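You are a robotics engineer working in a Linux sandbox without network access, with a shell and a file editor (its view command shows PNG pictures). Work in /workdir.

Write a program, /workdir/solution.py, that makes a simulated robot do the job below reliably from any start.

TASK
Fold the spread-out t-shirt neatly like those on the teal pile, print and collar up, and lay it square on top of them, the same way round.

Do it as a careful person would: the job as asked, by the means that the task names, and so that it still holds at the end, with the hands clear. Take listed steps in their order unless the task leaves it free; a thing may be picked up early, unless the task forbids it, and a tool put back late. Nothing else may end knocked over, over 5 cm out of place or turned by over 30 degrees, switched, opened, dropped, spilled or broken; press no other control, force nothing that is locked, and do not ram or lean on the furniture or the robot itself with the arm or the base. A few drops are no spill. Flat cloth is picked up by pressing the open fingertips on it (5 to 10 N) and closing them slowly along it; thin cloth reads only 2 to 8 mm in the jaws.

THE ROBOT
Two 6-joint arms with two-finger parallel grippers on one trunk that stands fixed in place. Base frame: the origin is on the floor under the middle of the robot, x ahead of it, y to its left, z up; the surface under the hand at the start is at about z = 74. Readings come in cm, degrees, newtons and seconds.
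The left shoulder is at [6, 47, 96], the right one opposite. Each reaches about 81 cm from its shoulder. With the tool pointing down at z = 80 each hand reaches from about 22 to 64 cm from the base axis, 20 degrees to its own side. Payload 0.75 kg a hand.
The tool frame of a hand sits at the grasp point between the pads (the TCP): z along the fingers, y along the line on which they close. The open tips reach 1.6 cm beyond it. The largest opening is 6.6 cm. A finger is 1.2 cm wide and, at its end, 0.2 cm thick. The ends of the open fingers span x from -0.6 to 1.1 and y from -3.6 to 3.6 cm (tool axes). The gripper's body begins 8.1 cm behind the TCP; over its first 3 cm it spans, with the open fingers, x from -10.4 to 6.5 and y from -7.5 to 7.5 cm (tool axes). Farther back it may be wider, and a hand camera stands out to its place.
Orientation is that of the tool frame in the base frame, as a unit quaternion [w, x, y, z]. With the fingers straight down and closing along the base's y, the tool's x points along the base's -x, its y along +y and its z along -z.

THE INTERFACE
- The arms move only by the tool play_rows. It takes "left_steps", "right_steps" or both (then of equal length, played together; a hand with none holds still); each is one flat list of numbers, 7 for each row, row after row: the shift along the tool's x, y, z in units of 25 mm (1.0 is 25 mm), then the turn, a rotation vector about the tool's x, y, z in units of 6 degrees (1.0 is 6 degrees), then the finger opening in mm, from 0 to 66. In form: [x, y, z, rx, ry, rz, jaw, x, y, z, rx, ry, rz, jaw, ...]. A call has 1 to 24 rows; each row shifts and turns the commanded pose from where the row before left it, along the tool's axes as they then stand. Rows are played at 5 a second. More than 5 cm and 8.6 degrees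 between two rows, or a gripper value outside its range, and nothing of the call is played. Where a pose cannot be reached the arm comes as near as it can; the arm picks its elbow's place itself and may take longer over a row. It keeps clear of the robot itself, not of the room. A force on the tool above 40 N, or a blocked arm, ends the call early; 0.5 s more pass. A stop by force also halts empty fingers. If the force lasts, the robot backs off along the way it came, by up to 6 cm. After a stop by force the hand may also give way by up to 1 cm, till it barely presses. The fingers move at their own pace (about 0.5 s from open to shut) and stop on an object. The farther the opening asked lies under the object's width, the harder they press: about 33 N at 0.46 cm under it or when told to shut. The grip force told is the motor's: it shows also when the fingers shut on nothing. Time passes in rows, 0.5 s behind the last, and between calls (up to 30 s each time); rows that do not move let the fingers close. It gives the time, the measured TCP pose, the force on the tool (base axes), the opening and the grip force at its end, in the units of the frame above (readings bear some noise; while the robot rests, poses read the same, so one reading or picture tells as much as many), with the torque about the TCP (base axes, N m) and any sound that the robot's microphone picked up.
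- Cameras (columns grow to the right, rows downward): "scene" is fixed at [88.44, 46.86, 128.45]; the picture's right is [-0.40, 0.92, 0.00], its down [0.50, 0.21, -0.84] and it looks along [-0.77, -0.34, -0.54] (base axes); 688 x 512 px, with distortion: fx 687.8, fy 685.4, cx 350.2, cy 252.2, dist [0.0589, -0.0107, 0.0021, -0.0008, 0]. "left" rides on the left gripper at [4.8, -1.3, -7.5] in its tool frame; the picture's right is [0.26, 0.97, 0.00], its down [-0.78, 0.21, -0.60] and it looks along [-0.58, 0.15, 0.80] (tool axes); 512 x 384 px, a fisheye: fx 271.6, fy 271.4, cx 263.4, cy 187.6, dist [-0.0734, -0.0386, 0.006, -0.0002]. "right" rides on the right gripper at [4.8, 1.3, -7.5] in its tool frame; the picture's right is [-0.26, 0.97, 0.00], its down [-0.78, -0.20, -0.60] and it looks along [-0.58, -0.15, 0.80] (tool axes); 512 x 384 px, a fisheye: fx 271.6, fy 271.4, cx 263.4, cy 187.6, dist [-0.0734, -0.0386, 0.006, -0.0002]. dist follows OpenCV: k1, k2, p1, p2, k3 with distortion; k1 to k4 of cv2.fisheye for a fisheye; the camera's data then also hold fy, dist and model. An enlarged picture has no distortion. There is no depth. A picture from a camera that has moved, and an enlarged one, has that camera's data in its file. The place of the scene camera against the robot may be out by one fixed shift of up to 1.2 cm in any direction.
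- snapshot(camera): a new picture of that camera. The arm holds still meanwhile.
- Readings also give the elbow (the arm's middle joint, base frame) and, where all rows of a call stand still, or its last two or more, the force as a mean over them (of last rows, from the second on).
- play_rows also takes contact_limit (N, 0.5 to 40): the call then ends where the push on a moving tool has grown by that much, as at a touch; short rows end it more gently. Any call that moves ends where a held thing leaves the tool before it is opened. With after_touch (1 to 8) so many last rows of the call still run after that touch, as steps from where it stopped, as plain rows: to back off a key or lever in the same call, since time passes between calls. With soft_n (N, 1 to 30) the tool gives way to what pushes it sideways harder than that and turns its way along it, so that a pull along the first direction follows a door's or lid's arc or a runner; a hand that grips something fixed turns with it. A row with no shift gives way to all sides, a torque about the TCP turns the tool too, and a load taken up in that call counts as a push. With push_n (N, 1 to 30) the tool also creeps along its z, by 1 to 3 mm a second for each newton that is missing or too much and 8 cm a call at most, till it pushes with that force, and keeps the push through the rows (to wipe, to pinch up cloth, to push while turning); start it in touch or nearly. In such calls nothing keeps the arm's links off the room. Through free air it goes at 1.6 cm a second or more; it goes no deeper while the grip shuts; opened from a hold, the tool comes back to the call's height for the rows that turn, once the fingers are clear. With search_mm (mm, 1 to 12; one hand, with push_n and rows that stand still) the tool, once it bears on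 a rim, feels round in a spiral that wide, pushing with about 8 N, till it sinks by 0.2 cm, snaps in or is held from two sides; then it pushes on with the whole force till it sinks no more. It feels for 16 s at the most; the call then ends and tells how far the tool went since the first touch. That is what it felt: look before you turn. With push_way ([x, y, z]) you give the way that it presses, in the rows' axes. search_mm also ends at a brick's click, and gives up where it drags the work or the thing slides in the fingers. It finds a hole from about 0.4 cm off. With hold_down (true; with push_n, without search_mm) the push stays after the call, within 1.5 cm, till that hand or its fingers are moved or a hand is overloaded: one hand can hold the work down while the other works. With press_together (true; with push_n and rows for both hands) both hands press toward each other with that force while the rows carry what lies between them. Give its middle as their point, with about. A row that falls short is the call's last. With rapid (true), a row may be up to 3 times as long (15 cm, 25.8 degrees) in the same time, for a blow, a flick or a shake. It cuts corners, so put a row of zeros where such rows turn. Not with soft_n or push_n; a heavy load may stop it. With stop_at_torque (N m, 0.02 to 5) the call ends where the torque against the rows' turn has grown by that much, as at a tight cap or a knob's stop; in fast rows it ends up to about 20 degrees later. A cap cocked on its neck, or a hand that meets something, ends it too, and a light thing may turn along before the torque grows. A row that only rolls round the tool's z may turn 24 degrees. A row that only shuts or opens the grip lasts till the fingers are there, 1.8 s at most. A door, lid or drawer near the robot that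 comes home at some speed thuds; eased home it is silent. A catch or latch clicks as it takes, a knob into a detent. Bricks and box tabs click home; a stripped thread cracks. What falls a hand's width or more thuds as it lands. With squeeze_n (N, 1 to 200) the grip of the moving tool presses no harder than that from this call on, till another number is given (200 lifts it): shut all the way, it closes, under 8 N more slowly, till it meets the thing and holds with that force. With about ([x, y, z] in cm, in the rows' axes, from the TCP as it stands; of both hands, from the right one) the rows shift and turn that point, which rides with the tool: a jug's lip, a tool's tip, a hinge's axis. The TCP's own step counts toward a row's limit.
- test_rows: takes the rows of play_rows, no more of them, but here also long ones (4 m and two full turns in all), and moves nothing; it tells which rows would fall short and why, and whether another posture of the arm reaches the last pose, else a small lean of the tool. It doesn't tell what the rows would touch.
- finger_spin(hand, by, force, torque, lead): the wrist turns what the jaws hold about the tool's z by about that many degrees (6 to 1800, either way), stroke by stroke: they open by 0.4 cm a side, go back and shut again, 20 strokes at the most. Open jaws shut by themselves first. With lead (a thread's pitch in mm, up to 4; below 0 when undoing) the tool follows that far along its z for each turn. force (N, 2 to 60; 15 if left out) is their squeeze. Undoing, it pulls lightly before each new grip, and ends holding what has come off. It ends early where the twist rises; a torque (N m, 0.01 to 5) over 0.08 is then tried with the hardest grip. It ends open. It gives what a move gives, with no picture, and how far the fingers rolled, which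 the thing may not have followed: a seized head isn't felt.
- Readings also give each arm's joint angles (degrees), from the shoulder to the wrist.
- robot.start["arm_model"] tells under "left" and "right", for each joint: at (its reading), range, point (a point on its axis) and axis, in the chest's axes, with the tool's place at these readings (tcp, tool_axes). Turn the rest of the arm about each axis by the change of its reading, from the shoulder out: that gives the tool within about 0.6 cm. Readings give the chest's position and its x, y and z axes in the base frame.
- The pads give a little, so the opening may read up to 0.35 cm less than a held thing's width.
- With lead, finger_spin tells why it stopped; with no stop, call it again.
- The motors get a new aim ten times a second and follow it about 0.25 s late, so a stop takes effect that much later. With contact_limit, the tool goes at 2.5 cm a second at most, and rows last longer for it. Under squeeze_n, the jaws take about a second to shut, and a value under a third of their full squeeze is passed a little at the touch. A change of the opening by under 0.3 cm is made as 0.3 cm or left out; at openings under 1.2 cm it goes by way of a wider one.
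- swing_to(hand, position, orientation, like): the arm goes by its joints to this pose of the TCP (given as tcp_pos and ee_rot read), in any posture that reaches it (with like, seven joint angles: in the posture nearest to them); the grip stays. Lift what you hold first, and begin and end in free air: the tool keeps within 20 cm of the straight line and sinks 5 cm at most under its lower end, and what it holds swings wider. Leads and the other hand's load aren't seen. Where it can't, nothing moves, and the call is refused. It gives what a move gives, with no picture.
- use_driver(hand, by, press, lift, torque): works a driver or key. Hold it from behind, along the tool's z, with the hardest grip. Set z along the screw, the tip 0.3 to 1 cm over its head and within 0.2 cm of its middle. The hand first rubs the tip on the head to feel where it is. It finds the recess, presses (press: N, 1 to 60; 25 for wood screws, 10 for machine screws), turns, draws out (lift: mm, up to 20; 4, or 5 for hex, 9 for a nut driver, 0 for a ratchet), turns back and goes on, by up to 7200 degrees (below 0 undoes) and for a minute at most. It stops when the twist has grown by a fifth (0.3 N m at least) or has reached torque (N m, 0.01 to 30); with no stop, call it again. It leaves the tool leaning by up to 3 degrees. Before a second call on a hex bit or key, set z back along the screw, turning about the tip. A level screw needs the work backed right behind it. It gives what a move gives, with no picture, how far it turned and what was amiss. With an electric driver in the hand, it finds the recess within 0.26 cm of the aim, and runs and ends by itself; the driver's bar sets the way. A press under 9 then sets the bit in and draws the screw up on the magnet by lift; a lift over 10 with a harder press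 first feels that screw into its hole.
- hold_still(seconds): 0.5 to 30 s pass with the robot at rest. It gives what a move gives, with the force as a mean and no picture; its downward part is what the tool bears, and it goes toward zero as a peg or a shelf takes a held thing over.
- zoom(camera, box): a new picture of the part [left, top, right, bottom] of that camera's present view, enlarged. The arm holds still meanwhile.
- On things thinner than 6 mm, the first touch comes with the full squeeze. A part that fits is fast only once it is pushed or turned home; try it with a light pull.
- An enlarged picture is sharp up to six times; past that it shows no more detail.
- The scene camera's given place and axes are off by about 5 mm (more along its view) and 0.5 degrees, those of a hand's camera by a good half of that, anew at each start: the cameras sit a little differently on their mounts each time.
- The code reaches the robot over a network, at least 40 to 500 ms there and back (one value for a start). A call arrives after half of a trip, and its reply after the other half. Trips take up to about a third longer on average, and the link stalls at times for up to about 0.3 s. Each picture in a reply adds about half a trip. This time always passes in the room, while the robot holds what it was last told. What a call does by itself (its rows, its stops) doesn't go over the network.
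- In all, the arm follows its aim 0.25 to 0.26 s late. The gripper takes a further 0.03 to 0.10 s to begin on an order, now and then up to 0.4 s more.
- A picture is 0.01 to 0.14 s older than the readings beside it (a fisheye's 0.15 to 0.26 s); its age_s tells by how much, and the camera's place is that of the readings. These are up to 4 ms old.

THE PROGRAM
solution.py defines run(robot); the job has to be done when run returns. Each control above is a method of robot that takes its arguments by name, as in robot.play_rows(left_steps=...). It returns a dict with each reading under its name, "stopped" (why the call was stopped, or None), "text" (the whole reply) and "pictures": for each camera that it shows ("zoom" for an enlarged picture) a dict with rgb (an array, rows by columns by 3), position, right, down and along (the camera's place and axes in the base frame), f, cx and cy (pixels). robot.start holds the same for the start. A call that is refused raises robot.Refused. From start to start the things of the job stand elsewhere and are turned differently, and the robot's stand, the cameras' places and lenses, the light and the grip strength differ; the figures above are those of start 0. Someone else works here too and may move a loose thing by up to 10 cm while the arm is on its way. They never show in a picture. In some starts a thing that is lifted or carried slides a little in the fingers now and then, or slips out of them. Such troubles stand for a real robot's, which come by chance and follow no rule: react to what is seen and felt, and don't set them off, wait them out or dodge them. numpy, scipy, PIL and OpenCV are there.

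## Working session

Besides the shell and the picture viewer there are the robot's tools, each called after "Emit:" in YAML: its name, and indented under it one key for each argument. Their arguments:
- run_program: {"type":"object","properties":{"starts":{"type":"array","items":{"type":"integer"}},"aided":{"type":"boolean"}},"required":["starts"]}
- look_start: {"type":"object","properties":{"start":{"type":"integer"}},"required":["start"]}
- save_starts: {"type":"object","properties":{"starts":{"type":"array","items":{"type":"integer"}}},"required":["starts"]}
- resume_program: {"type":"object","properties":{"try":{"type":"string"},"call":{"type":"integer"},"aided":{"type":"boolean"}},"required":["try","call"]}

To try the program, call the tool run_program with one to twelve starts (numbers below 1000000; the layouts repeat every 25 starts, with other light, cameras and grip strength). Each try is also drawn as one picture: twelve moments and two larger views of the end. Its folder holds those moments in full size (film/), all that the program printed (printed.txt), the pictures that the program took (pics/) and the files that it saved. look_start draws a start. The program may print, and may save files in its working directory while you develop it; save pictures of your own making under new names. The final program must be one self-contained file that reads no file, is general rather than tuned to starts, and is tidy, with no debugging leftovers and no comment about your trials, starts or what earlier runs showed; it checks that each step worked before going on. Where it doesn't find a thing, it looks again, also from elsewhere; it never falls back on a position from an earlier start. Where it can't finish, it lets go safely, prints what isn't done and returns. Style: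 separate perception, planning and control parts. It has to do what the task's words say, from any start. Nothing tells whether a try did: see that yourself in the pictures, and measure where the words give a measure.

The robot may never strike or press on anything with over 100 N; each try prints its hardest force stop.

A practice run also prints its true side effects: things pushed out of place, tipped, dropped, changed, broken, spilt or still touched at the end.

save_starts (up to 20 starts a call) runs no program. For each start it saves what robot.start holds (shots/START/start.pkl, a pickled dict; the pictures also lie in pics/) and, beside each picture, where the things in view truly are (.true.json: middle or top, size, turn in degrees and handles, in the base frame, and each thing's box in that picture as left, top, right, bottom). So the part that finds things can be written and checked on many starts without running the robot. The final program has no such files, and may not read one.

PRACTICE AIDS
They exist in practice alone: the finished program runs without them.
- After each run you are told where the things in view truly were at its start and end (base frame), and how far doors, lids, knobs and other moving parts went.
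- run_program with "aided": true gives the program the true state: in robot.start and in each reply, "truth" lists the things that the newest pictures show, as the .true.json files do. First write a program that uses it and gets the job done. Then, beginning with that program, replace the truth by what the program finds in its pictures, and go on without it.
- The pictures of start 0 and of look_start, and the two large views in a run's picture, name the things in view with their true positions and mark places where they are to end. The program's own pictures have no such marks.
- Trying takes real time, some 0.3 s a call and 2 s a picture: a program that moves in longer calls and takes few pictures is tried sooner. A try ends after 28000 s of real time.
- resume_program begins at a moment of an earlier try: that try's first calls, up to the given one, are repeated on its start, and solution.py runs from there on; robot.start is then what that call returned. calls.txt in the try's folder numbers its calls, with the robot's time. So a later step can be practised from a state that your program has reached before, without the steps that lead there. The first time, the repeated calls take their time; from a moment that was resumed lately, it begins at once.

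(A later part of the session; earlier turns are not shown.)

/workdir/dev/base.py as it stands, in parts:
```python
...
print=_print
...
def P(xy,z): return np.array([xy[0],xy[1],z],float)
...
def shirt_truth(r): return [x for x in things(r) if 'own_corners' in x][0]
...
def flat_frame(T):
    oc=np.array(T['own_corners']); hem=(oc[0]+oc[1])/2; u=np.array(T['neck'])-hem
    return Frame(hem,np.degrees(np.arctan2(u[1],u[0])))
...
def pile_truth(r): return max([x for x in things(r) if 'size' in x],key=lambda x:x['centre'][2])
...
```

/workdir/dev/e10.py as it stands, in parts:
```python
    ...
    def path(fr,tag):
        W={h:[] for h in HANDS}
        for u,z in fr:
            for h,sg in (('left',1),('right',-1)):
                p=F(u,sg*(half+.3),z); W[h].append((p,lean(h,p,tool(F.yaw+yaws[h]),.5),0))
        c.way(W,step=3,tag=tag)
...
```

```bash
mkdir -p /workdir/src; cd /workdir; cat > src/a_head.py <<'E'
"""Fold a spread-out t-shirt like those on the pile and lay it square on top of them.

Lengths are in cm, angles in degrees and jaw openings in mm. A hand's pose is that of its fingertips.
"""
import copy

import cv2
import numpy as np
from scipy.ndimage import map_coordinates
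from scipy.spatial.transform import Rotation

HANDS = ("left", "right")
TABLE = 74.0
UP = np.array([0.0, 0.0, 1.0])


class Unfinished(Exception):
    """The job cannot be taken further."""


# ---------------------------------------------------------------- geometry

def unit(vector):
    return np.asarray(vector, float) / max(np.linalg.norm(vector), 1e-9)


def heading(yaw):
    return np.array([np.cos(np.radians(yaw)), np.sin(np.radians(yaw)), 0.0])


def yaw_of(vector):
    return np.degrees(np.arctan2(vector[1], vector[0]))


def wrap(angle, period=360):
    return (angle + period / 2) % period - period / 2


def turn(degrees):
    """Rotation matrix of a rotation vector."""
    return Rotation.from_rotvec(np.radians(degrees)).as_matrix()


def turn_between(first, second):
    """Rotation vector, in the first one's axes, that leads to the second."""
    return np.degrees(Rotation.from_matrix(first.T @ second).as_rotvec())


def tool(yaw):
    """Fingers straight down, closing across the given heading."""
    return turn(UP * yaw) @ np.diag([-1.0, 1.0, -1.0])


def at_height(point, z):
    return np.array([point[0], point[1], z], float)


class Frame:
    """Axes on the table: u runs from hem to collar and v to the left of it."""

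    def __init__(self, origin, yaw):
        self.origin, self.yaw = at_height(origin, 0), yaw
        self.u, self.v = heading(yaw), heading(yaw + 90)

    def __call__(self, u, v, z=TABLE):
        return self.origin + u * self.u + v * self.v + z * UP

    def local(self, points):
        offset = np.asarray(points)[..., :2] - self.origin[:2]
        return np.stack([offset @ self.u[:2], offset @ self.v[:2]], -1)

    def toward(self, other, share, pivot=0):
        """The frame part of the way to another, turning about its point (pivot, 0)."""
        yaw = self.yaw + share * wrap(other.yaw - self.yaw)
        return Frame((1 - share) * self(pivot, 0) + share * other(pivot, 0) - pivot * heading(yaw), yaw)


# ---------------------------------------------------------------- arm model

SHOULDER = {"left": np.array([6.0, 47.0, 96.0]), "right": np.array([6.0, -47.0, 96.0])}
UPPER_ARM, FOREARM, WRIST_TO_TIP, TCP_TO_TIP = 30.6, 30.0, 21.6, 1.6


def bearing(hand, point):
    return yaw_of(point - SHOULDER[hand])


def elbow_and_wrist(hand, tip, rot):
    wrist = tip - WRIST_TO_TIP * rot[:, 2]
    span = wrist - SHOULDER[hand]
    length = np.linalg.norm(span)
    cosine = (UPPER_ARM ** 2 + length ** 2 - FOREARM ** 2) / (2 * UPPER_ARM * length)
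    slope = np.arccos(span[2] / length) - np.arccos(min(cosine, 1))
    return SHOULDER[hand] + UPPER_ARM * (heading(yaw_of(span)) * np.sin(slope) + UP * np.cos(slope)), wrist


def reachable(hand, tip, rot):
    """Whether shoulder and elbow stay short of their stops."""
    elbow, wrist = elbow_and_wrist(hand, tip, rot)
    return np.linalg.norm(wrist - SHOULDER[hand]) < 59.6 and elbow[2] - SHOULDER[hand][2] > 6.6


def lean(hand, tip, rot, axis=None, depth=0.0):
    """Lean the tool outward about a level axis as little as it takes to reach the tip and `depth` below it."""
    tangent = heading(bearing(hand, tip) - 90)
    axis = tangent if axis is None else axis * np.sign(axis @ tangent)
    for angle in range(60):
        leaning = turn(axis * angle) @ rot
        if reachable(hand, tip, leaning) and reachable(hand, tip - depth * UP, leaning):
            break
    return leaning


def tilt(rot):
    return np.degrees(np.arccos(np.clip(-rot[2, 2], -1, 1)))


def error_basis(hand, tip, rot, point):
    """Turn and shift of a point on the hand per degree of each joint's offset and per cm of the shoulder's."""
    shoulder = SHOULDER[hand]
    elbow, wrist = elbow_and_wrist(hand, tip, rot)
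    forward = heading(bearing(hand, wrist))
    across, forearm = np.cross(UP, forward), unit(wrist - elbow)
    joints = [(UP, shoulder), (across, shoulder), (forward, shoulder), (across, elbow),
              (forearm, wrist), (unit(np.cross(forearm, rot[:, 2])), wrist), (rot[:, 2], wrist)]
    columns = [np.r_[axis, np.radians(1) * np.cross(axis, point - centre)] for axis, centre in joints]
    return np.c_[np.array(columns).T, np.eye(6)[:, 3:]]


class Calibration:
    """How far the arms and the cameras truly lie from where they are read."""

    ARM = np.array([1, 1, .3, 1, 2, 2, 3, .3, .3, .3])
    MOUNT = np.array([.3, .3, .3, .25, .25, .25])
    SPREAD = {"left": np.r_[ARM, MOUNT], "right": np.r_[ARM, MOUNT], "scene": np.array([.5, .5, .5, 1, 1, 1])}

    def __init__(self):
        self.values = {camera: np.zeros(len(spread)) for camera, spread in self.SPREAD.items()}

    def shifted(self, hand, tip, rot, sign):
        """The true pose of a read one (sign 1), or the reading of a true one (sign -1)."""
        error = sign * error_basis(hand, tip, rot, tip) @ self.values[hand][:len(self.ARM)]
        return tip + error[3:], turn(error[:3]) @ rot


E
cat > src/b_perception.py <<'E'
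# ---------------------------------------------------------------- perception

class View:
    """One picture: where it shows cloth or bare table, and the rays along the border between them."""

    TEAL, BRIGHT = 0.14, 70

    def __init__(self, camera, picture, hand_pose=None):
        self.camera = camera
        self.position = np.array(picture["position"], float)
        left, _, right = np.linalg.svd(np.array([picture["right"], picture["down"], picture["along"]], float).T)
        self.axes = left @ right
        self.lens = np.array([[picture["f"], 0, picture["cx"]],
                              [0, picture.get("fy", picture["f"]), picture["cy"]], [0, 0, 1.0]])
        self.distortion = np.array(picture.get("dist", [0] * 5), float)
        self.fisheye = picture.get("model") == "fisheye"
        self.basis = np.eye(6)
        if hand_pose:
            self.basis = np.c_[error_basis(camera, *hand_pose, self.position), np.kron(np.eye(2), hand_pose[1])]

        red, green, blue = cv2.GaussianBlur(picture["rgb"].astype(np.float32), (0, 0), 0.8).transpose(2, 0, 1)
        teal = np.minimum(green - red, 1.5 * (blue - red)) / (green + red + 20)
        cloth = cv2.morphologyEx((teal > self.TEAL).astype(np.uint8), cv2.MORPH_OPEN, np.ones((3, 3), np.uint8))
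        contours = [c for c in cv2.findContours(cloth, cv2.RETR_EXTERNAL, cv2.CHAIN_APPROX_NONE)[0] if len(c) > 30]
        filled = cv2.drawContours(np.zeros_like(cloth), contours, -1, 1, cv2.FILLED) > 0
        self.labels = np.where(filled, 1.0, -1.0 * (green > self.BRIGHT)).astype(np.float32)
        self.printed = (filled & (cloth == 0) & (green > self.BRIGHT)).astype(np.float32)
        self.border = self._rays(self._border_pixels(contours, filled, teal, green))

    def _border_pixels(self, contours, filled, teal, green):
        """Sub-pixel points of the cloth's outline, except where the dark robot or the picture's rim makes it."""
        def sample(image, pixels):
            return map_coordinates(image, pixels.T[::-1], order=1, mode="nearest")

        pixels = np.concatenate([c[::2, 0] for c in contours] + [np.zeros((0, 2))])
        slope_y, slope_x = np.gradient(cv2.GaussianBlur(filled.astype(np.float32), (0, 0), 2))
        out = -np.c_[sample(slope_x, pixels), sample(slope_y, pixels)]
        out /= np.linalg.norm(out, axis=1)[:, None] + 1e-9
        beyond = sample(green, pixels + 3.5 * out)
        good = (beyond > np.maximum(sample(green, pixels - 3 * out), self.BRIGHT))
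        good &= sample(teal, pixels + 4 * out) < self.TEAL / 2
        good &= (pixels > 4).all(1) & (pixels < np.array(filled.shape[::-1]) - 5).all(1)
        if self.fisheye:
            good &= np.linalg.norm(pixels - self.lens[:2, 2], axis=1) < 0.9 * self.lens[0, 0]
        inner, outer = sample(teal, pixels), sample(teal, pixels + 1.5 * out)
        step = np.clip(1.5 * (inner - self.TEAL) / np.maximum(inner - outer, 1e-3), -1, 2)
        return (pixels + out * step[:, None])[good]

    def _rays(self, pixels):
        if not len(pixels):
            return np.zeros((0, 3))
        undistort = cv2.fisheye.undistortPoints if self.fisheye else cv2.undistortPoints
        flat = undistort(pixels.reshape(-1, 1, 2), self.lens, self.distortion).reshape(-1, 2)
        rays = np.c_[flat, np.ones(len(flat))] @ self.axes.T
        rays /= np.linalg.norm(rays, axis=1)[:, None]
        return rays[rays[:, 2] < -0.3]

    def correction(self, calibration):
        """The camera's true place and the turn that puts its rays right."""
        error = self.basis @ calibration.values[self.camera]
        return self.position + error[3:], turn(error[:3])

    def sample(self, image, points, calibration):
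        """Values of an image at points of the room; 0 where they are out of view."""
        position, twist = self.correction(calibration)
        local = (points - position) @ twist @ self.axes
        in_view = local[:, 2] > np.linalg.norm(local, axis=1) * (0.55 if self.fisheye else 0.75)
        local[~in_view] = UP
        project = cv2.fisheye.projectPoints if self.fisheye else cv2.projectPoints
        pixels = project(local.reshape(-1, 1, 3), np.zeros(3), np.zeros(3), self.lens, self.distortion)[0]
        return in_view * map_coordinates(image, pixels.reshape(-1, 2).T[::-1], order=1)


def polygon_distance(points, polygon):
    """Distance from a polygon's outline, negative inside."""
    edges = np.roll(polygon, -1, 0) - polygon
    dx, dy = points[:, :1] - polygon[:, 0], points[:, 1:] - polygon[:, 1]
    along = np.clip((dx * edges[:, 0] + dy * edges[:, 1]) / (edges ** 2).sum(1), 0, 1)
    distance = np.sqrt(((dx - along * edges[:, 0]) ** 2 + (dy - along * edges[:, 1]) ** 2).min(1))
    crossings = ((dy < 0) != (dy < edges[:, 1])) & ((dx * edges[:, 1] < dy * edges[:, 0]) == (edges[:, 1] > 0))
    return np.where(crossings.sum(1) % 2, -distance, distance)


class Garment:
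    """A t-shirt's outline on the table, cut off along the folds that it has."""

    HALF = np.array([(0, 16.65), (26.5, 16.65), (24.6, 20.6), (34, 26),
                     (41.1, 13.8), (44.2, 6.6), (45.1, 5.4), (43.9, 3)])
    PATTERN = np.vstack([HALF, [(43.5, 0)], HALF[::-1] * [1, -1]])
    HEM_CORNER, SLEEVE_CORNER, LENGTH = HALF[0], HALF[3], HALF[:, 0].max()
    X, Y, YAW, SIZE, HEIGHT = range(5)
    SIDE, END = {1: [5, 6], -1: [7, 8]}, [9, 10]

    def __init__(self):
        self.values = np.array([0, 0, 0, 1, 0.3, 99, 99, 99, 99, -99, -99], float)
        self.prior = self.values.copy()
        self.spread = np.array([20, 20, 30, 0.03] + [0] * 7, float)

    def expect(self, index, value, spread):
        """Set values, and how far a fit may take them from there."""
        self.values[index] = self.prior[index] = value
        self.spread[index] = spread
        return self

    def place(self, frame):
        return self.expect([self.X, self.Y, self.YAW], [*frame.origin[:2], frame.yaw], [20, 20, 30])

    def copy(self):
        return copy.deepcopy(self)

    @property
    def frame(self):
        return Frame(self.values[:2], self.values[self.YAW])

    @property
    def size(self):
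        return self.values[self.SIZE]

    @property
    def length(self):
        return self.LENGTH * self.size

    @property
    def top(self):
        return TABLE + self.values[self.HEIGHT]

    @property
    def start(self):
        """Where the outline begins along u: at the hem, or at the fold across."""
        return max(self.values[self.END].mean(), 0)

    @property
    def middle(self):
        return self.frame((self.start + self.length) / 2, 0)

    def fold_line(self, side, u):
        """Distance from the centre line to the fold on the left (1) or right (-1) side."""
        first, last = self.values[self.SIDE[side]]
        return first + (last - first) * (u - self.start) / (self.length - self.start)

    def box(self):
        """With both sides folded: a frame in the middle of the end opposite the collar, the length and the width."""
        ends = [self.frame(u, (self.fold_line(1, u) - self.fold_line(-1, u)) / 2) for u in (self.start, self.length)]
        width = self.values[self.SIDE[1] + self.SIDE[-1]].sum() / 2
        return Frame(ends[0], yaw_of(ends[1] - ends[0])), self.length - self.start, width

    def distance(self, points):
        """Distance from the outline, negative inside."""
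        local = self.frame.local(points)
        u, v = local.T
        left, right = self.values[self.END]
        return np.max([polygon_distance(local, self.PATTERN * self.size), v - self.fold_line(1, u),
                       -v - self.fold_line(-1, u), (left + right) / 2 + (left - right) * v / 20 - u], 0)

    def miss(self, origins, rays):
        """How far rays pass outside the garment, given its thickness."""
        heights = TABLE + self.values[self.HEIGHT] * np.array([0.2, 0.85])
        return np.min([self.distance(strike(origins, rays, z)) for z in heights], 0)

    def outline(self, step=1.0):
        """Evenly spaced points of the outline."""
        corners = np.vstack([self.PATTERN, self.PATTERN[:1]]) * self.size
        run = np.r_[0, np.cumsum(np.linalg.norm(np.diff(corners, axis=0), axis=1))]
        u, v = (np.interp(np.arange(0, run[-1], step), run, axis) for axis in corners.T)
        u = np.maximum(u, self.start)
        v = np.clip(v, -self.fold_line(-1, u), self.fold_line(1, u))
        cells = np.unique(np.round(np.c_[u, v] / step), axis=0, return_index=True)[1]
        return np.array([self.frame(u[i], v[i]) for i in cells])


def strike(origins, rays, z):
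    """Where rays meet a level."""
    return origins + rays * ((z - origins[:, 2]) / rays[:, 2])[:, None]


class Sight:
    """Pictures of one state of the table, taken together."""

    XS, YS = np.arange(5.0, 100), np.arange(-65.0, 75)
    GRID = np.stack(np.meshgrid(XS, YS, [TABLE], indexing="ij"), -1).reshape(-1, 3)

    def __init__(self, views, calibration):
        self.views, self.calibration = views, calibration

    def rays(self):
        origins, rays = [], []
        for view in self.views:
            position, twist = view.correction(self.calibration)
            origins.append(np.tile(position, (len(view.border), 1)))
            rays.append(view.border @ twist.T)
        return np.concatenate(origins), np.concatenate(rays)

    def cloth_at(self, points):
        """1 where the pictures show cloth, -1 where they show none, 0 where they don't tell."""
        votes = np.array([view.sample(view.labels, points, self.calibration) for view in self.views])
        return votes.sum(0) / np.maximum(np.abs(votes).sum(0), 1)

    def print_area(self, garment):
        """Square cm of print that show on top of a garment."""
        cells = self.GRID[garment.distance(self.GRID) < -1.5] + UP * (garment.top - TABLE)
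        return max(view.sample(view.printed, cells, self.calibration).sum() for view in self.views)

    def search(self, garment, turns, radius=np.inf, others=()):
        """Move a garment to where it covers most cloth and least table, within a radius of where it was."""
        cloth = self.cloth_at(self.GRID)
        for other in others:
            cloth[other.distance(self.GRID) < 1] = -1
        cloth = cloth.reshape(len(self.XS), -1)
        allowed = np.linalg.norm(self.GRID - garment.middle, axis=1) < radius
        span = np.arange(-36.0, 37)
        patch = np.stack(np.meshgrid(span, span, indexing="ij"), -1).reshape(-1, 2)
        pivot, trial, found = (garment.start + garment.length) / 2, garment.copy(), []
        for yaw in garment.frame.yaw + np.asarray(turns):
            inside = trial.place(Frame(-pivot * heading(yaw), yaw)).distance(patch) < 0
            score = cv2.filter2D(cloth, -1, inside.reshape(len(span), -1) * 1.0, borderType=cv2.BORDER_CONSTANT)
            score = np.where(allowed, score.ravel(), -np.inf)
            found.append((score.max(), yaw, score.argmax()))
        _, yaw, cell = max(found)
        garment.place(Frame(self.GRID[cell] - pivot * heading(yaw), yaw))

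    def fit(self, garments, calibrate=False, scales=(3, 2, 2, 1.3, 1.3, .8, .8, .5, .5, .4, .4)):
        """Fit outlines, and the calibration if asked, to the border rays. Returns how many rays agree."""
        cameras = list(self.calibration.values) if calibrate else []
        for scale in scales:
            origins, rays = self.rays()
            misses = np.array([garment.miss(origins, rays) for garment in garments])
            owner, miss = misses.argmin(0), misses.min(0)
            reach = (TABLE - origins[:, 2]) / rays[:, 2]
            slopes, pulls, spreads, normal = [], [], [], np.zeros((len(miss), 2))
            for number, garment in enumerate(garments):
                mine = (owner == number) & (miss < 12)
                slope = np.zeros((len(miss), len(garment.values)))
                for index in np.flatnonzero(garment.spread):
                    trial = garment.copy()
                    trial.values[index] += 1e-4
                    slope[mine, index] = (trial.miss(origins[mine], rays[mine]) - miss[mine]) / 1e-4
                normal -= slope[:, :2]
                slopes.append(slope)
                pulls.append(garment.prior - garment.values)
                spreads.append(garment.spread)
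            shift = np.c_[normal, -(normal * rays[:, :2]).sum(1) / rays[:, 2]]
            by_pose = np.c_[np.radians(1) * reach[:, None] * np.cross(rays, shift), shift]
            parts = np.split(by_pose, np.cumsum([len(view.border) for view in self.views])[:-1])
            for camera in cameras:
                values = self.calibration.values[camera]
                slopes.append(np.vstack([part @ view.basis if view.camera == camera
                                         else np.zeros((len(part), len(values)))
                                         for part, view in zip(parts, self.views)]))
                pulls.append(-values)
                spreads.append(Calibration.SPREAD[camera])
            slope, pull, spread = np.hstack(slopes), np.concatenate(pulls), np.concatenate(spreads)
            stiffness = 1 / np.maximum(spread, 1e-6) ** 2
            weight = 0.3 * (45 / np.maximum(reach, 35)) ** 2 / (scale ** 2 + miss ** 2) / (1 + (miss / scale / 3) ** 2)
            step = np.linalg.solve(slope.T @ (slope * weight[:, None]) + np.diag(stiffness),
                                   stiffness * pull - slope.T @ (weight * miss))
            for values in [g.values for g in garments] + [self.calibration.values[c] for c in cameras]:
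                values += step[:len(values)]
                step = step[len(values):]
        return np.exp(-(miss / 0.4) ** 2).sum()

    def border_of(self, garment, others=()):
        """Border points that belong to a garment, and how far outside its outline each lies."""
        origins, rays = self.rays()
        miss = garment.miss(origins, rays)
        mine = miss < np.min([np.full(len(miss), 12.0)] + [other.miss(origins, rays) for other in others], 0)
        return strike(origins, rays, (TABLE + garment.top) / 2)[mine], miss[mine]

    def support(self, garment, others=()):
        """Share of a garment's outline that the pictures bear out."""
        points, miss = self.border_of(garment, others)
        points = points[np.abs(miss) < 1, :2]
        if not len(points):
            return 0.0
        gaps = np.linalg.norm(garment.outline()[:, None, :2] - points, axis=2).min(1)
        return np.mean(gaps < 1.5 + garment.values[Garment.HEIGHT] / 4)


def folded(width, length, height):
    """Outline of a fully folded shirt of about these measures."""
    garment = Garment().expect(Garment.SIZE, 1, 0).expect(Garment.HEIGHT, height, 0.4 * height)
    garment.expect(Garment.SIDE[1] + Garment.SIDE[-1], width / 2, 1.5)
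    return garment.expect(Garment.END, garment.length - length, 2)


def find_spread_shirt(sight):
    """Find the spread shirt and calibrate the arms and cameras on its outline."""
    shirt = Garment()
    sight.search(shirt, range(-180, 180, 5))
    sight.fit([shirt], calibrate=True, scales=(6, 6, 4, 4, 3, 3, 2, 2, 1.3, 1.3, .8, .8, .5, .5))
    return shirt


def find_pile(sight, shirt):
    """Find the pile, and which way its collar lies."""
    pile = folded(0.42 * shirt.length, 0.5 * shirt.length, 4)
    sight.search(pile, range(-90, 90, 6), others=[shirt])
    pivot = (pile.start + pile.length) / 2
    trials = [pile.copy().place(Frame(pile.middle - pivot * heading(yaw), yaw))
              for yaw in wrap(pile.frame.yaw + np.arange(0, 360, 90))]
    return max(trials, key=lambda trial: sight.fit([shirt.copy(), trial]))


E
cat > dev/t1.py <<'E'
import sys,pickle,time; sys.path.insert(0,'/workdir/dev')
exec(open('/workdir/src/a_head.py').read()+open('/workdir/src/b_perception.py').read())
import base as B
np.set_printoptions(linewidth=200,suppress=True)
def orth(M): u,_,vt=np.linalg.svd(M); return u@vt
MP={'left':np.array([4.8,-1.3,-7.5]),'right':np.array([4.8,1.3,-7.5])}
MR={'left':orth(np.array([[.26,.97,0],[-.78,.21,-.6],[-.58,.15,.8]]).T),'right':orth(np.array([[-.26,.97,0],[-.78,-.2,-.6],[-.58,-.15,.8]]).T)}
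def mkview(cam,p):
    if cam=='scene': return View(cam,p)
    R=orth(np.array([p['right'],p['down'],p['along']]).T)@MR[cam].T
    return View(cam,p,(np.array(p['position'])-R@MP[cam]+1.6*R[:,2],R))
if __name__=='__main__':
  for s in (0,3,4,6,9,10):
    st,sh=pickle.load(open(f'/workdir/runs/006_start{s}/shots.pkl','rb'))[:2]
    T=B.shirt_truth(st); F=B.flat_frame(T); P=B.pile_truth(st); t=time.time()
    V=[mkview(c,p) for c,p in st['pictures'].items()]+[mkview(c,r['pictures'][c]) for c,r in [sh[i] for i in (0,1,6,7,12,11)]]
    cal=Calibration(); S=Sight(V,cal); g=find_spread_shirt(S); p=find_pile(S,g); S.fit([g,p],True,(1,.7,.5,.4,.3,.3,.3))
    b,L,W=p.box()
    print(s,'shirt',(g.values[:3]-[*F.o,F.yaw]).round(2),g.size.round(3),'pile',(b(L/2,0)[:2]-P['centre'][:2]).round(2),round(b.yaw-P['yaw']-90,1),np.round([L,W,p.top],1),p.values[5:].round(1),'sup %.2f %.2f'%(S.support(g,[p]),S.support(p,[g])),'print %.0f %.0f'%(S.print_area(p),S.print_area(g)),'%.1fs'%(time.time()-t))
    for h in HANDS: print('    ',h,cal.values[h].round(1),[(cal.shifted(h,np.array(q),tool(0),1)[0]-q).round(1).tolist() for q in ((30,0,74.),(50,10 if h=='left' else -10,74.))])
E
python3 dev/t1.py
```

```text
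0 shirt [0.28 0.53 0.16] 0.993 pile [-0.06  0.31] -0.9 [21.7 17.7 77.8] [ 8.   9.6  7.8  9.9 23.6 23.2] sup 1.00 1.00 print 58 0 1.4s
     left [-0.7 -0.2  0.2  0.2  3.8 -0.2 -1.7  0.  -0.1 -0.  -0.  -0.2 -0.   0.2  0.1  0. ] [[0.6, 0.2, 0.1], [0.5, 0.4, 0.1]]
     right [-0.8 -0.8  0.1  0.1  2.1 -0.2  2.5 -0.   0.  -0.2 -0.2 -0.2 -0.  -0.   0.2  0.1] [[0.1, 0.3, 0.5], [0.2, 0.3, 0.6]]
3 shirt [ 0.52 -0.08 -0.23] 0.996 pile [ 0.18 -0.07] 1.3 [21.9 17.2 78. ] [ 9.5  9.7  6.9  8.4 23.9 22.6] sup 1.00 1.00 print 54 0 1.3s
     left [-1.5 -0.5  0.2 -0.3  3.7 -0.7  3.1 -0.1 -0.1  0.2 -0.  -0.   0.   0.2 -0.1 -0.2] [[0.1, -0.7, 0.8], [0.3, -0.6, 0.9]]
     right [-0.1 -0.8  0.2  0.1 -1.4  1.2 -1.   0.1  0.  -0.1 -0.2 -0.3 -0.1 -0.   0.3  0.1] [[0.4, -0.4, 0.5], [0.3, -0.5, 0.6]]
4 shirt [-0.28  0.38  0.14] 0.99 pile [-0.64  0.02] -0.7 [21.8 17.8 77.6] [ 8.4  9.6  7.7  9.8 23.5 23.1] sup 1.00 1.00 print 62 0 1.4s
     left [-0.1 -0.3  0.3  0.6  1.4  1.  -1.8  0.1 -0.  -0.  -0.2 -0.4 -0.   0.   0.2  0. ] [[0.2, 0.7, -0.0], [-0.1, 0.7, -0.0]]
     right [ 0.4 -1.   0.1  0.7 -0.7  0.2  2.  -0.   0.1  0.  -0.2 -0.3 -0.   0.2  0.3  0. ] [[-0.2, 0.0, 0.6], [-0.2, 0.1, 0.6]]
6 shirt [ 0.77  0.15 -0.08] 0.998 pile [ 0.31 -0.29] -0.1 [22.1 18.  77.6] [ 8.5  9.8  8.   9.7 23.4 22.6] sup 1.00 1.00 print 70 0 1.4s
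     left [ 0.6  0.3  0.1 -0.8 -0.6 -0.3  3.5 -0.   0.2  0.2 -0.2  0.1  0.   0.3  0.2 -0.1] [[0.6, -0.1, 0.3], [0.6, 0.2, 0.3]]
     right [-0.5 -0.6 -0.   1.   0.8 -1.6  1.6  0.  -0.2 -0.2 -0.  -0.3  0.  -0.2  0.1  0.2] [[0.3, -0.1, -0.1], [0.4, -0.2, -0.1]]
9 shirt [-0.63  0.34 -0.01] 0.997 pile [-0.99 -0.16] -1.1 [22.  17.9 77.8] [ 8.2  9.7  7.9 10.1 23.4 22.9] sup 1.00 1.00 print 67 0 1.4s
     left [-0.   0.1  0.3 -0.1  0.6  1.4  1.3 -0.1  0.1 -0.3 -0.  -0.5  0.  -0.   0.1  0.2] [[-0.0, 0.7, -0.3], [-0.3, 0.7, -0.3]]
     right [-0.5 -1.1  0.3  1.2  1.7  0.8  3.6 -0.  -0.2 -0.1 -0.1 -0.2  0.   0.2  0.   0.1] [[-0.5, -0.6, 0.4], [-0.6, -0.3, 0.4]]
10 shirt [0.08 0.36 0.11] 0.996 pile [-0.12  0.19] 1.8 [22.  17.4 77.8] [ 9.5  9.6  7.2  8.5 23.9 22.3] sup 1.00 1.00 print 61 0 1.3s
     left [ 0.6 -0.6 -0.   0.3 -0.7  0.7 -0.8  0.   0.1  0.2 -0.1 -0.1 -0.   0.1  0.1 -0.1] [[0.3, 0.4, 0.7], [0.1, 0.5, 0.7]]
     right [-0.3 -1.5  0.2  1.2  1.5 -0.9 -4.1 -0.1 -0.2 -0.3 -0.1 -0.3 -0.1  0.   0.1  0.2] [[-0.3, 0.1, 0.5], [-0.1, 0.3, 0.6]]
```

```bash
cd /workdir; cat > dev/t2.py <<'E'
import sys; sys.path.insert(0,'/workdir/dev')
from t1 import *
def ortho(v,rgb,cal,F,ur,vr,z,res=.08):
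    us=np.arange(ur[1],ur[0],-res); vs=np.arange(vr[1],vr[0],-res); U,V=np.meshgrid(us,vs,indexing='ij')
    pts=F.origin+U.reshape(-1,1)*F.u+V.reshape(-1,1)*F.v+z*UP
    return np.stack([v.sample(rgb[...,c].astype(np.float32),pts,cal).reshape(U.shape) for c in (2,1,0)],-1).astype(np.uint8).copy()
if __name__=='__main__':
  ims=[]
  for s in (0,3):
    st,sh=pickle.load(open(f'/workdir/runs/006_start{s}/shots.pkl','rb'))[:2]
    L=[(c,p) for c,p in st['pictures'].items()]+[(c,r['pictures'][c]) for c,r in [sh[i] for i in (0,1,6,7,12,11,3,13)]]
    V=[mkview(c,p) for c,p in L]
    cal=Calibration(); S=Sight(V,cal); g=find_spread_shirt(S); p=find_pile(S,g); S.fit([g,p],True,(1,.7,.5,.4,.3,.3,.3))
    b,Ln,W=p.box()
    for i in (4,6,8,10):
        im=ortho(V[i],L[i][1]['rgb'],cal,b,(-4,28),(-15,15),77.3)
        for q in b.local(p.outline(.5)): cv2.circle(im,(int((15-q[1])/.08),int((28-q[0])/.08)),1,(0,0,255),-1)
        for q in [(Ln/2+a*11.45,c*9.45) for a in(1,-1) for c in (1,-1)]: cv2.circle(im,(int((15-q[1])/.08),int((28-q[0])/.08)),3,(255,0,0),-1)
        ims.append(im)
  cv2.imwrite('/workdir/pics/s.png',np.vstack([np.hstack(ims[:4]),np.hstack(ims[4:])]))
E
python3 dev/t2.py
```

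```text
(no output)
```

View /workdir/pics/s.png

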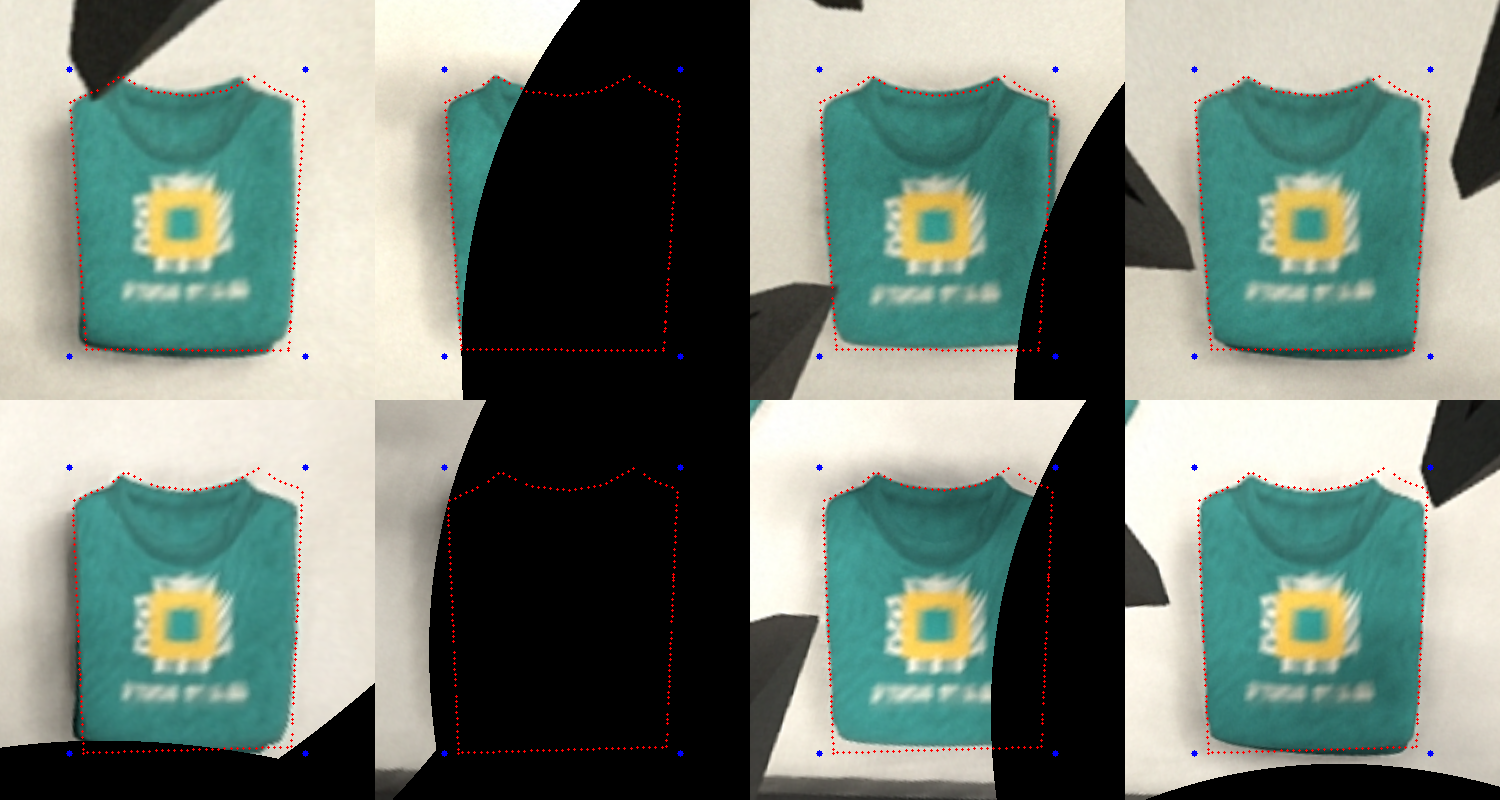

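```bash
cd /workdir; cat runs/*/log.txt runs/*/printed.txt 2>/dev/null | grep -aE ">>|stop|left the" | sed -E 's/[0-9]+(\.[0-9]+)?/N/g' | cut -c1-260 | sort | uniq -c | sort -rn | head -20; cat runs/014_start5/printed.txt | cut -c1-400 | tail -8; cat > dev/t3.py <<'E'
import sys; sys.path.insert(0,'/workdir/dev')
from t2 import *
import glob
ims=[]
for s in (0,3,9,10):
    st,sh=pickle.load(open(f'/workdir/runs/006_start{s}/shots.pkl','rb'))[:2]
    L=[(c,p) for c,p in st['pictures'].items()]+[(c,r['pictures'][c]) for c,r in sh]
    V=[mkview(c,p) for c,p in L]
    cal=Calibration(); S=Sight(V[:9],cal); g=find_spread_shirt(S)
    A=np.array([ortho(v,l[1]['rgb'],cal,Frame((0,0),0),(0,100),(-75,85),74,.4) for v,l in zip(V,L)]).astype(float)
    A[A.mean(3)<60]=np.nan; im=np.nan_to_num(np.nanmedian(A,0)).astype(np.uint8)
    for x in range(0,100,20): cv2.line(im,(0,int((100-x)/.4)),(400,int((100-x)/.4)),(0,0,255),1)
    for y in range(-60,85,20): cv2.line(im,(int((85-y)/.4),0),(int((85-y)/.4),250),(255,0,0) if y==0 else (0,0,255),1)
    ims.append(im)
cv2.imwrite('/workdir/pics/s.png',np.vstack([np.hstack(ims[:2]),np.hstack(ims[2:])]))
E
python3 dev/t3.py 2>/dev/null
```

```text
     67     >> stops so far: N, the hardest at N N
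     38     >> left hand out of reach, approached as far as the arm can: row N (row N: joint N at its end (N is at the shoulder); short by N cm and N degrees)
     14     >> right hand out of reach, approached as far as the arm can: row N (row N: joint N at its end (N is at the shoulder); short by N cm and N degrees)
     10     >> right hand out of reach, approached as far as the arm can: row N (row N: the arm would meet the robot's body; short by N cm and N degrees)
      7     >> stopped in row N (left hand): the force on the tool passed its limit at N N (the readings are from after the stop); the commanded pose is now the measured one
      5 [N t=N real=N] press stopped in row N (left hand): the force on the tool passed its limit at N N (the readings are from after the stop); the commanded pose is now the measured one
      3     >> right hand out of reach, approached as far as the arm can: row N (row N: the arm is stretched; short by N cm and N degrees)
      2 [N t=N real=N] zero stop=None
      2 [N t=N real=N] close stopped in row N (left hand): the held thing left the tool; the commanded pose is now the measured one
      2 [N t=N real=N] close stopped in row N (left hand): the force on the tool passed its limit at N N (the readings are from after the stop); the commanded pose is now the measured one
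      2     >> the right wrist leant on something, up to N N
      2     >> stopped in row N (right hand): the force on the tool passed its limit at N N (the readings are from after the stop); the commanded pose is now the measured one
      2     >> stopped in row N (left hand): the held thing left the tool; the commanded pose is now the measured one
      2     >> left hand out of reach, approached as far as the arm can: row N (row N: the arm is stretched; short by N cm and N degrees)
      1 {'stopped': None, 'time_s': N, 'left_tcp_pos': [N, N, N], 'left_ee_rot': [N, N, N, -N], 'left_force': [-N, N, N], 'left_moment': [-N, N, -N], 'left_opening': N, 'left_grasp_force': N, 'left_joint angles': [N, N, N, N, N, N, -N], 'left_elbow': [N, N, N], 'right
      1 stopped in row N (left hand): the held thing left the tool; the commanded pose is now the measured one
      1 stopped in row N (left hand): the force on the tool changed by as much as was asked; the commanded pose now lies on the row's line, as far along as the tool got
      1 dict_keys(['stopped', 'text', 'time_s', 'left_tcp_pos', 'left_ee_rot', 'left_force', 'left_mean force', 'left_moment', 'left_opening', 'left_grasp_force', 'left_joint angles', 'left_elbow', 'right_tcp_pos', 'right_ee_rot', 'right_force', 'right_mean force', 'r
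      1 [N t=N real=N] up stop=None
      1 [N t=N real=N] touch stop=stopped in row N (left hand): the force on the tool changed by as much as was asked; the commanded pose now lies on the row's line, as far along as the tool got
```

View /workdir/pics/s.png

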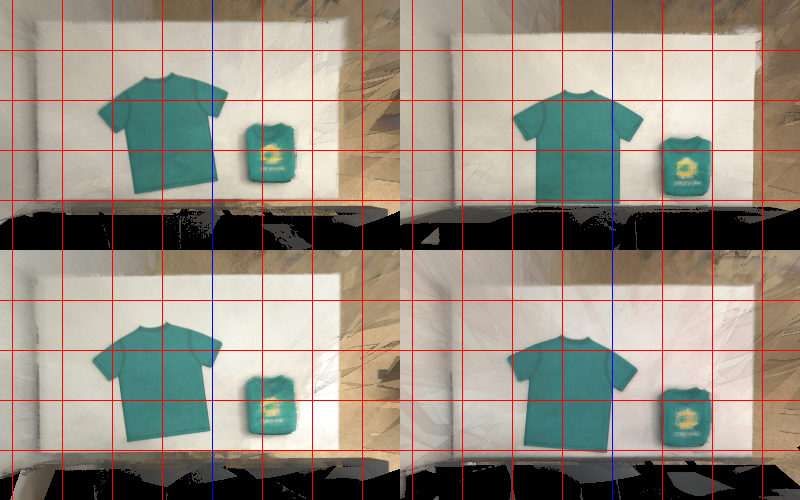

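```bash
cd /workdir; grep -a -B4 "leant on" runs/*/log.txt runs/*/printed.txt | cut -c1-230 | head -14; grep -a -B3 "meet the robot" runs/01*/log.txt runs/009*/log.txt | cut -c1-200 | head -24; tail -12 runs/011_start1/printed.txt | cut -c1-500
```

```text
runs/008_start9/log.txt-[11 t=18.2 real=92] fold 
runs/008_start9/log.txt-    r p=[28.9 21.4 79.3] dp=[-7.1 11.9  2.5] dR=[11.6 -4.3 -0.3] F=[0.4, 6.9, -1.6] op=0.0 g=25.6 q=[82, 69, 0, 46, -80, 41, 109]
runs/008_start9/log.txt-    l p=[48.2 42.4 77.8] dp=[-15.   23.6  -0.3] dR=[ 4.7 10.2  0.5] F=[-1.5, -0.2, 0.9] op=0.0 g=23.8 q=[6, 29, 0, 101, 0, 49, 38]
runs/008_start9/log.txt-    >> right hand out of reach, approached as far as the arm can: row 2 (row 2: the arm would meet the robot's body; short by 0.3 cm and 3.0 degrees)
runs/008_start9/log.txt:    >> the right wrist leant on something, up to 6 N
runs/008_start9/log.txt-[12 t=19.4 real=95] open 
runs/008_start9/log.txt-    r p=[28.9 21.4 79.3] dp=[-0.  0.  0.] dR=[ 0.3  0.1 -0.1] F=[0.99, 5.76, -1.17] op=2.51 g=0.0 q=[82, 69, 0, 46, -80, 41, 109]
runs/008_start9/log.txt-    l p=[48.2 42.5 77.8] dp=[ 0.  0. -0.] dR=[ 0.1  0.  -0. ] F=[-1.14, 0.46, 0.68] op=2.51 g=0.1 q=[6, 29, 0, 101, 0, 49, 39]
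runs/008_start9/log.txt:    >> the right wrist leant on something, up to 4 N
runs/010_start1/log.txt-[1 t=2.5 real=2]  
runs/010_start1/log.txt-    l p=[35.1 44.9 99.9] dp=[ 0.1 -0.1 -0.1] dR=[-0.3  0.3  0.1] F=[4.5, 0.7, 0.9] op=2.5 g=0.0 q=[3, -11, 0, 111, 0, 80, 3]
runs/010_start1/log.txt-    r p=[ 35.1 -44.9  99.7] dp=[ 0.1  0.1 -0.3] dR=[ 0.9  0.3 -0.1] F=[3.5, 0.6, 0.7] op=2.5 g=0.1 q=[3, -11, 0, 111, 1, 80, 3]
runs/010_start1/log.txt:left 28 -100 -20 75 left hand would fall short: row 3 (row 3: the arm would meet the robot's body; short by 5.4 cm and 0.0 degrees; no clear posture reaches the last pose from 
runs/010_start1/log.txt:left 28 -100 0 75 left hand would fall short: row 3 (row 3: the arm would meet the robot's body; short by 7.7 cm and 0.0 degrees; no clear posture reaches the last pose from he
runs/010_start1/log.txt:left 28 -100 15 75 left hand would fall short: row 3 (row 3: the arm would meet the robot's body; short by 13.5 cm and 0.0 degrees; no clear posture reaches the last pose from 
runs/010_start1/log.txt:left 28 -100 0 80 left hand would fall short: row 3 (row 3: the arm would meet the robot's body; short by 6.3 cm and 0.0 degrees; no clear posture reaches the last pose from he
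runs/010_start1/log.txt:left 28 -60 -20 75 left hand would fall short: row 3 (row 3: the arm would meet the robot's body; short by 5.7 cm and 0.0 degrees; no clear posture reaches the last pose from h
runs/010_start1/log.txt:left 28 -60 0 75 left hand would fall short: row 3 (row 3: the arm would meet the robot's body; short by 8.3 cm and 0.0 degrees; no clear posture reaches the last pose from her
runs/010_start1/log.txt:left 28 -60 15 75 left hand would fall short: row 3 (row 3: the arm would meet the robot's body; short by 13.1 cm and 0.0 degrees; no clear posture reaches the last pose from h
runs/010_start1/log.txt:left 28 -60 0 80 left hand would fall short: row 3 (row 3: the arm would meet the robot's body; short by 6.7 cm and 0.0 degrees; no clear posture reaches the last pose from her
runs/010_start1/log.txt:left 28 -10 -20 75 left hand would fall short: row 3 (row 3: the arm would meet the robot's body; short by 4.5 cm and 0.0 degrees; no clear posture reaches the last pose from h
runs/010_start1/log.txt:left 28 -10 0 75 left hand would fall short: row 3 (row 3: the arm would meet the robot's body; short by 6.9 cm and 0.0 degrees; no clear posture reaches the last pose from her
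runs/010_start1/log.txt:left 28 -10 15 75 left hand would fall short: row 3 (row 3: the arm would meet the robot's body; short by 12.4 cm and 0.0 degrees; no clear posture reaches the last pose from h
runs/010_start1/log.txt:left 28 -10 0 80 left hand would fall short: row 3 (row 3: the arm would meet the robot's body; short by 5.4 cm and 0.0 degrees; no clear posture reaches the last pose from her
runs/010_start1/log.txt:left 28 0 -20 75 left hand would fall short: row 3 (row 3: the arm would meet the robot's body; short by 3.9 cm and 0.0 degrees; no clear posture reaches the last pose from her
runs/010_start1/log.txt:left 28 0 0 75 left hand would fall short: row 3 (row 3: the arm would meet the robot's body; short by 6.3 cm and 0.0 degrees; no clear posture reaches the last pose from here)
runs/010_start1/log.txt:left 28 0 15 75 left hand would fall short: row 3 (row 3: the arm would meet the robot's body; short by 12.3 cm and 0.0 degrees; no clear posture reaches the last pose from her
runs/010_start1/log.txt:left 28 0 0 80 left hand would fall short: row 3 (row 3: the arm would meet the robot's body; short by 5.0 cm and 0.0 degrees; no clear posture reaches the last pose from here)
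runs/010_start1/log.txt:left 28 40 -20 75 left hand would fall short: row 3 (row 3: the arm would meet the robot's body; short by 5.6 cm and 0.0 degrees; no clear posture reaches the last pose from he
runs/010_start1/log.txt:left 28 40 0 75 left hand would fall short: row 3 (row 3: the arm would meet the robot's body; short by 8.0 cm and 0.0 degrees; no clear posture reaches the last pose from here
runs/010_start1/log.txt:left 28 40 15 75 left hand would fall short: row 3 (row 3: the arm would meet the robot's body; short by 11.8 cm and 0.0 degrees; no clear posture reaches the last pose from he
runs/010_start1/log.txt:left 28 40 0 80 left hand would fall short: row 3 (row 3: the arm would meet the robot's body; short by 6.4 cm and 0.0 degrees; no clear posture reaches the last pose from here
runs/010_start1/log.txt:left 28 80 -20 75 left hand would fall short: row 3 (row 3: the arm would meet the robot's body; short by 5.2 cm and 0.0 degrees; no clear posture reaches the last pose from he
```

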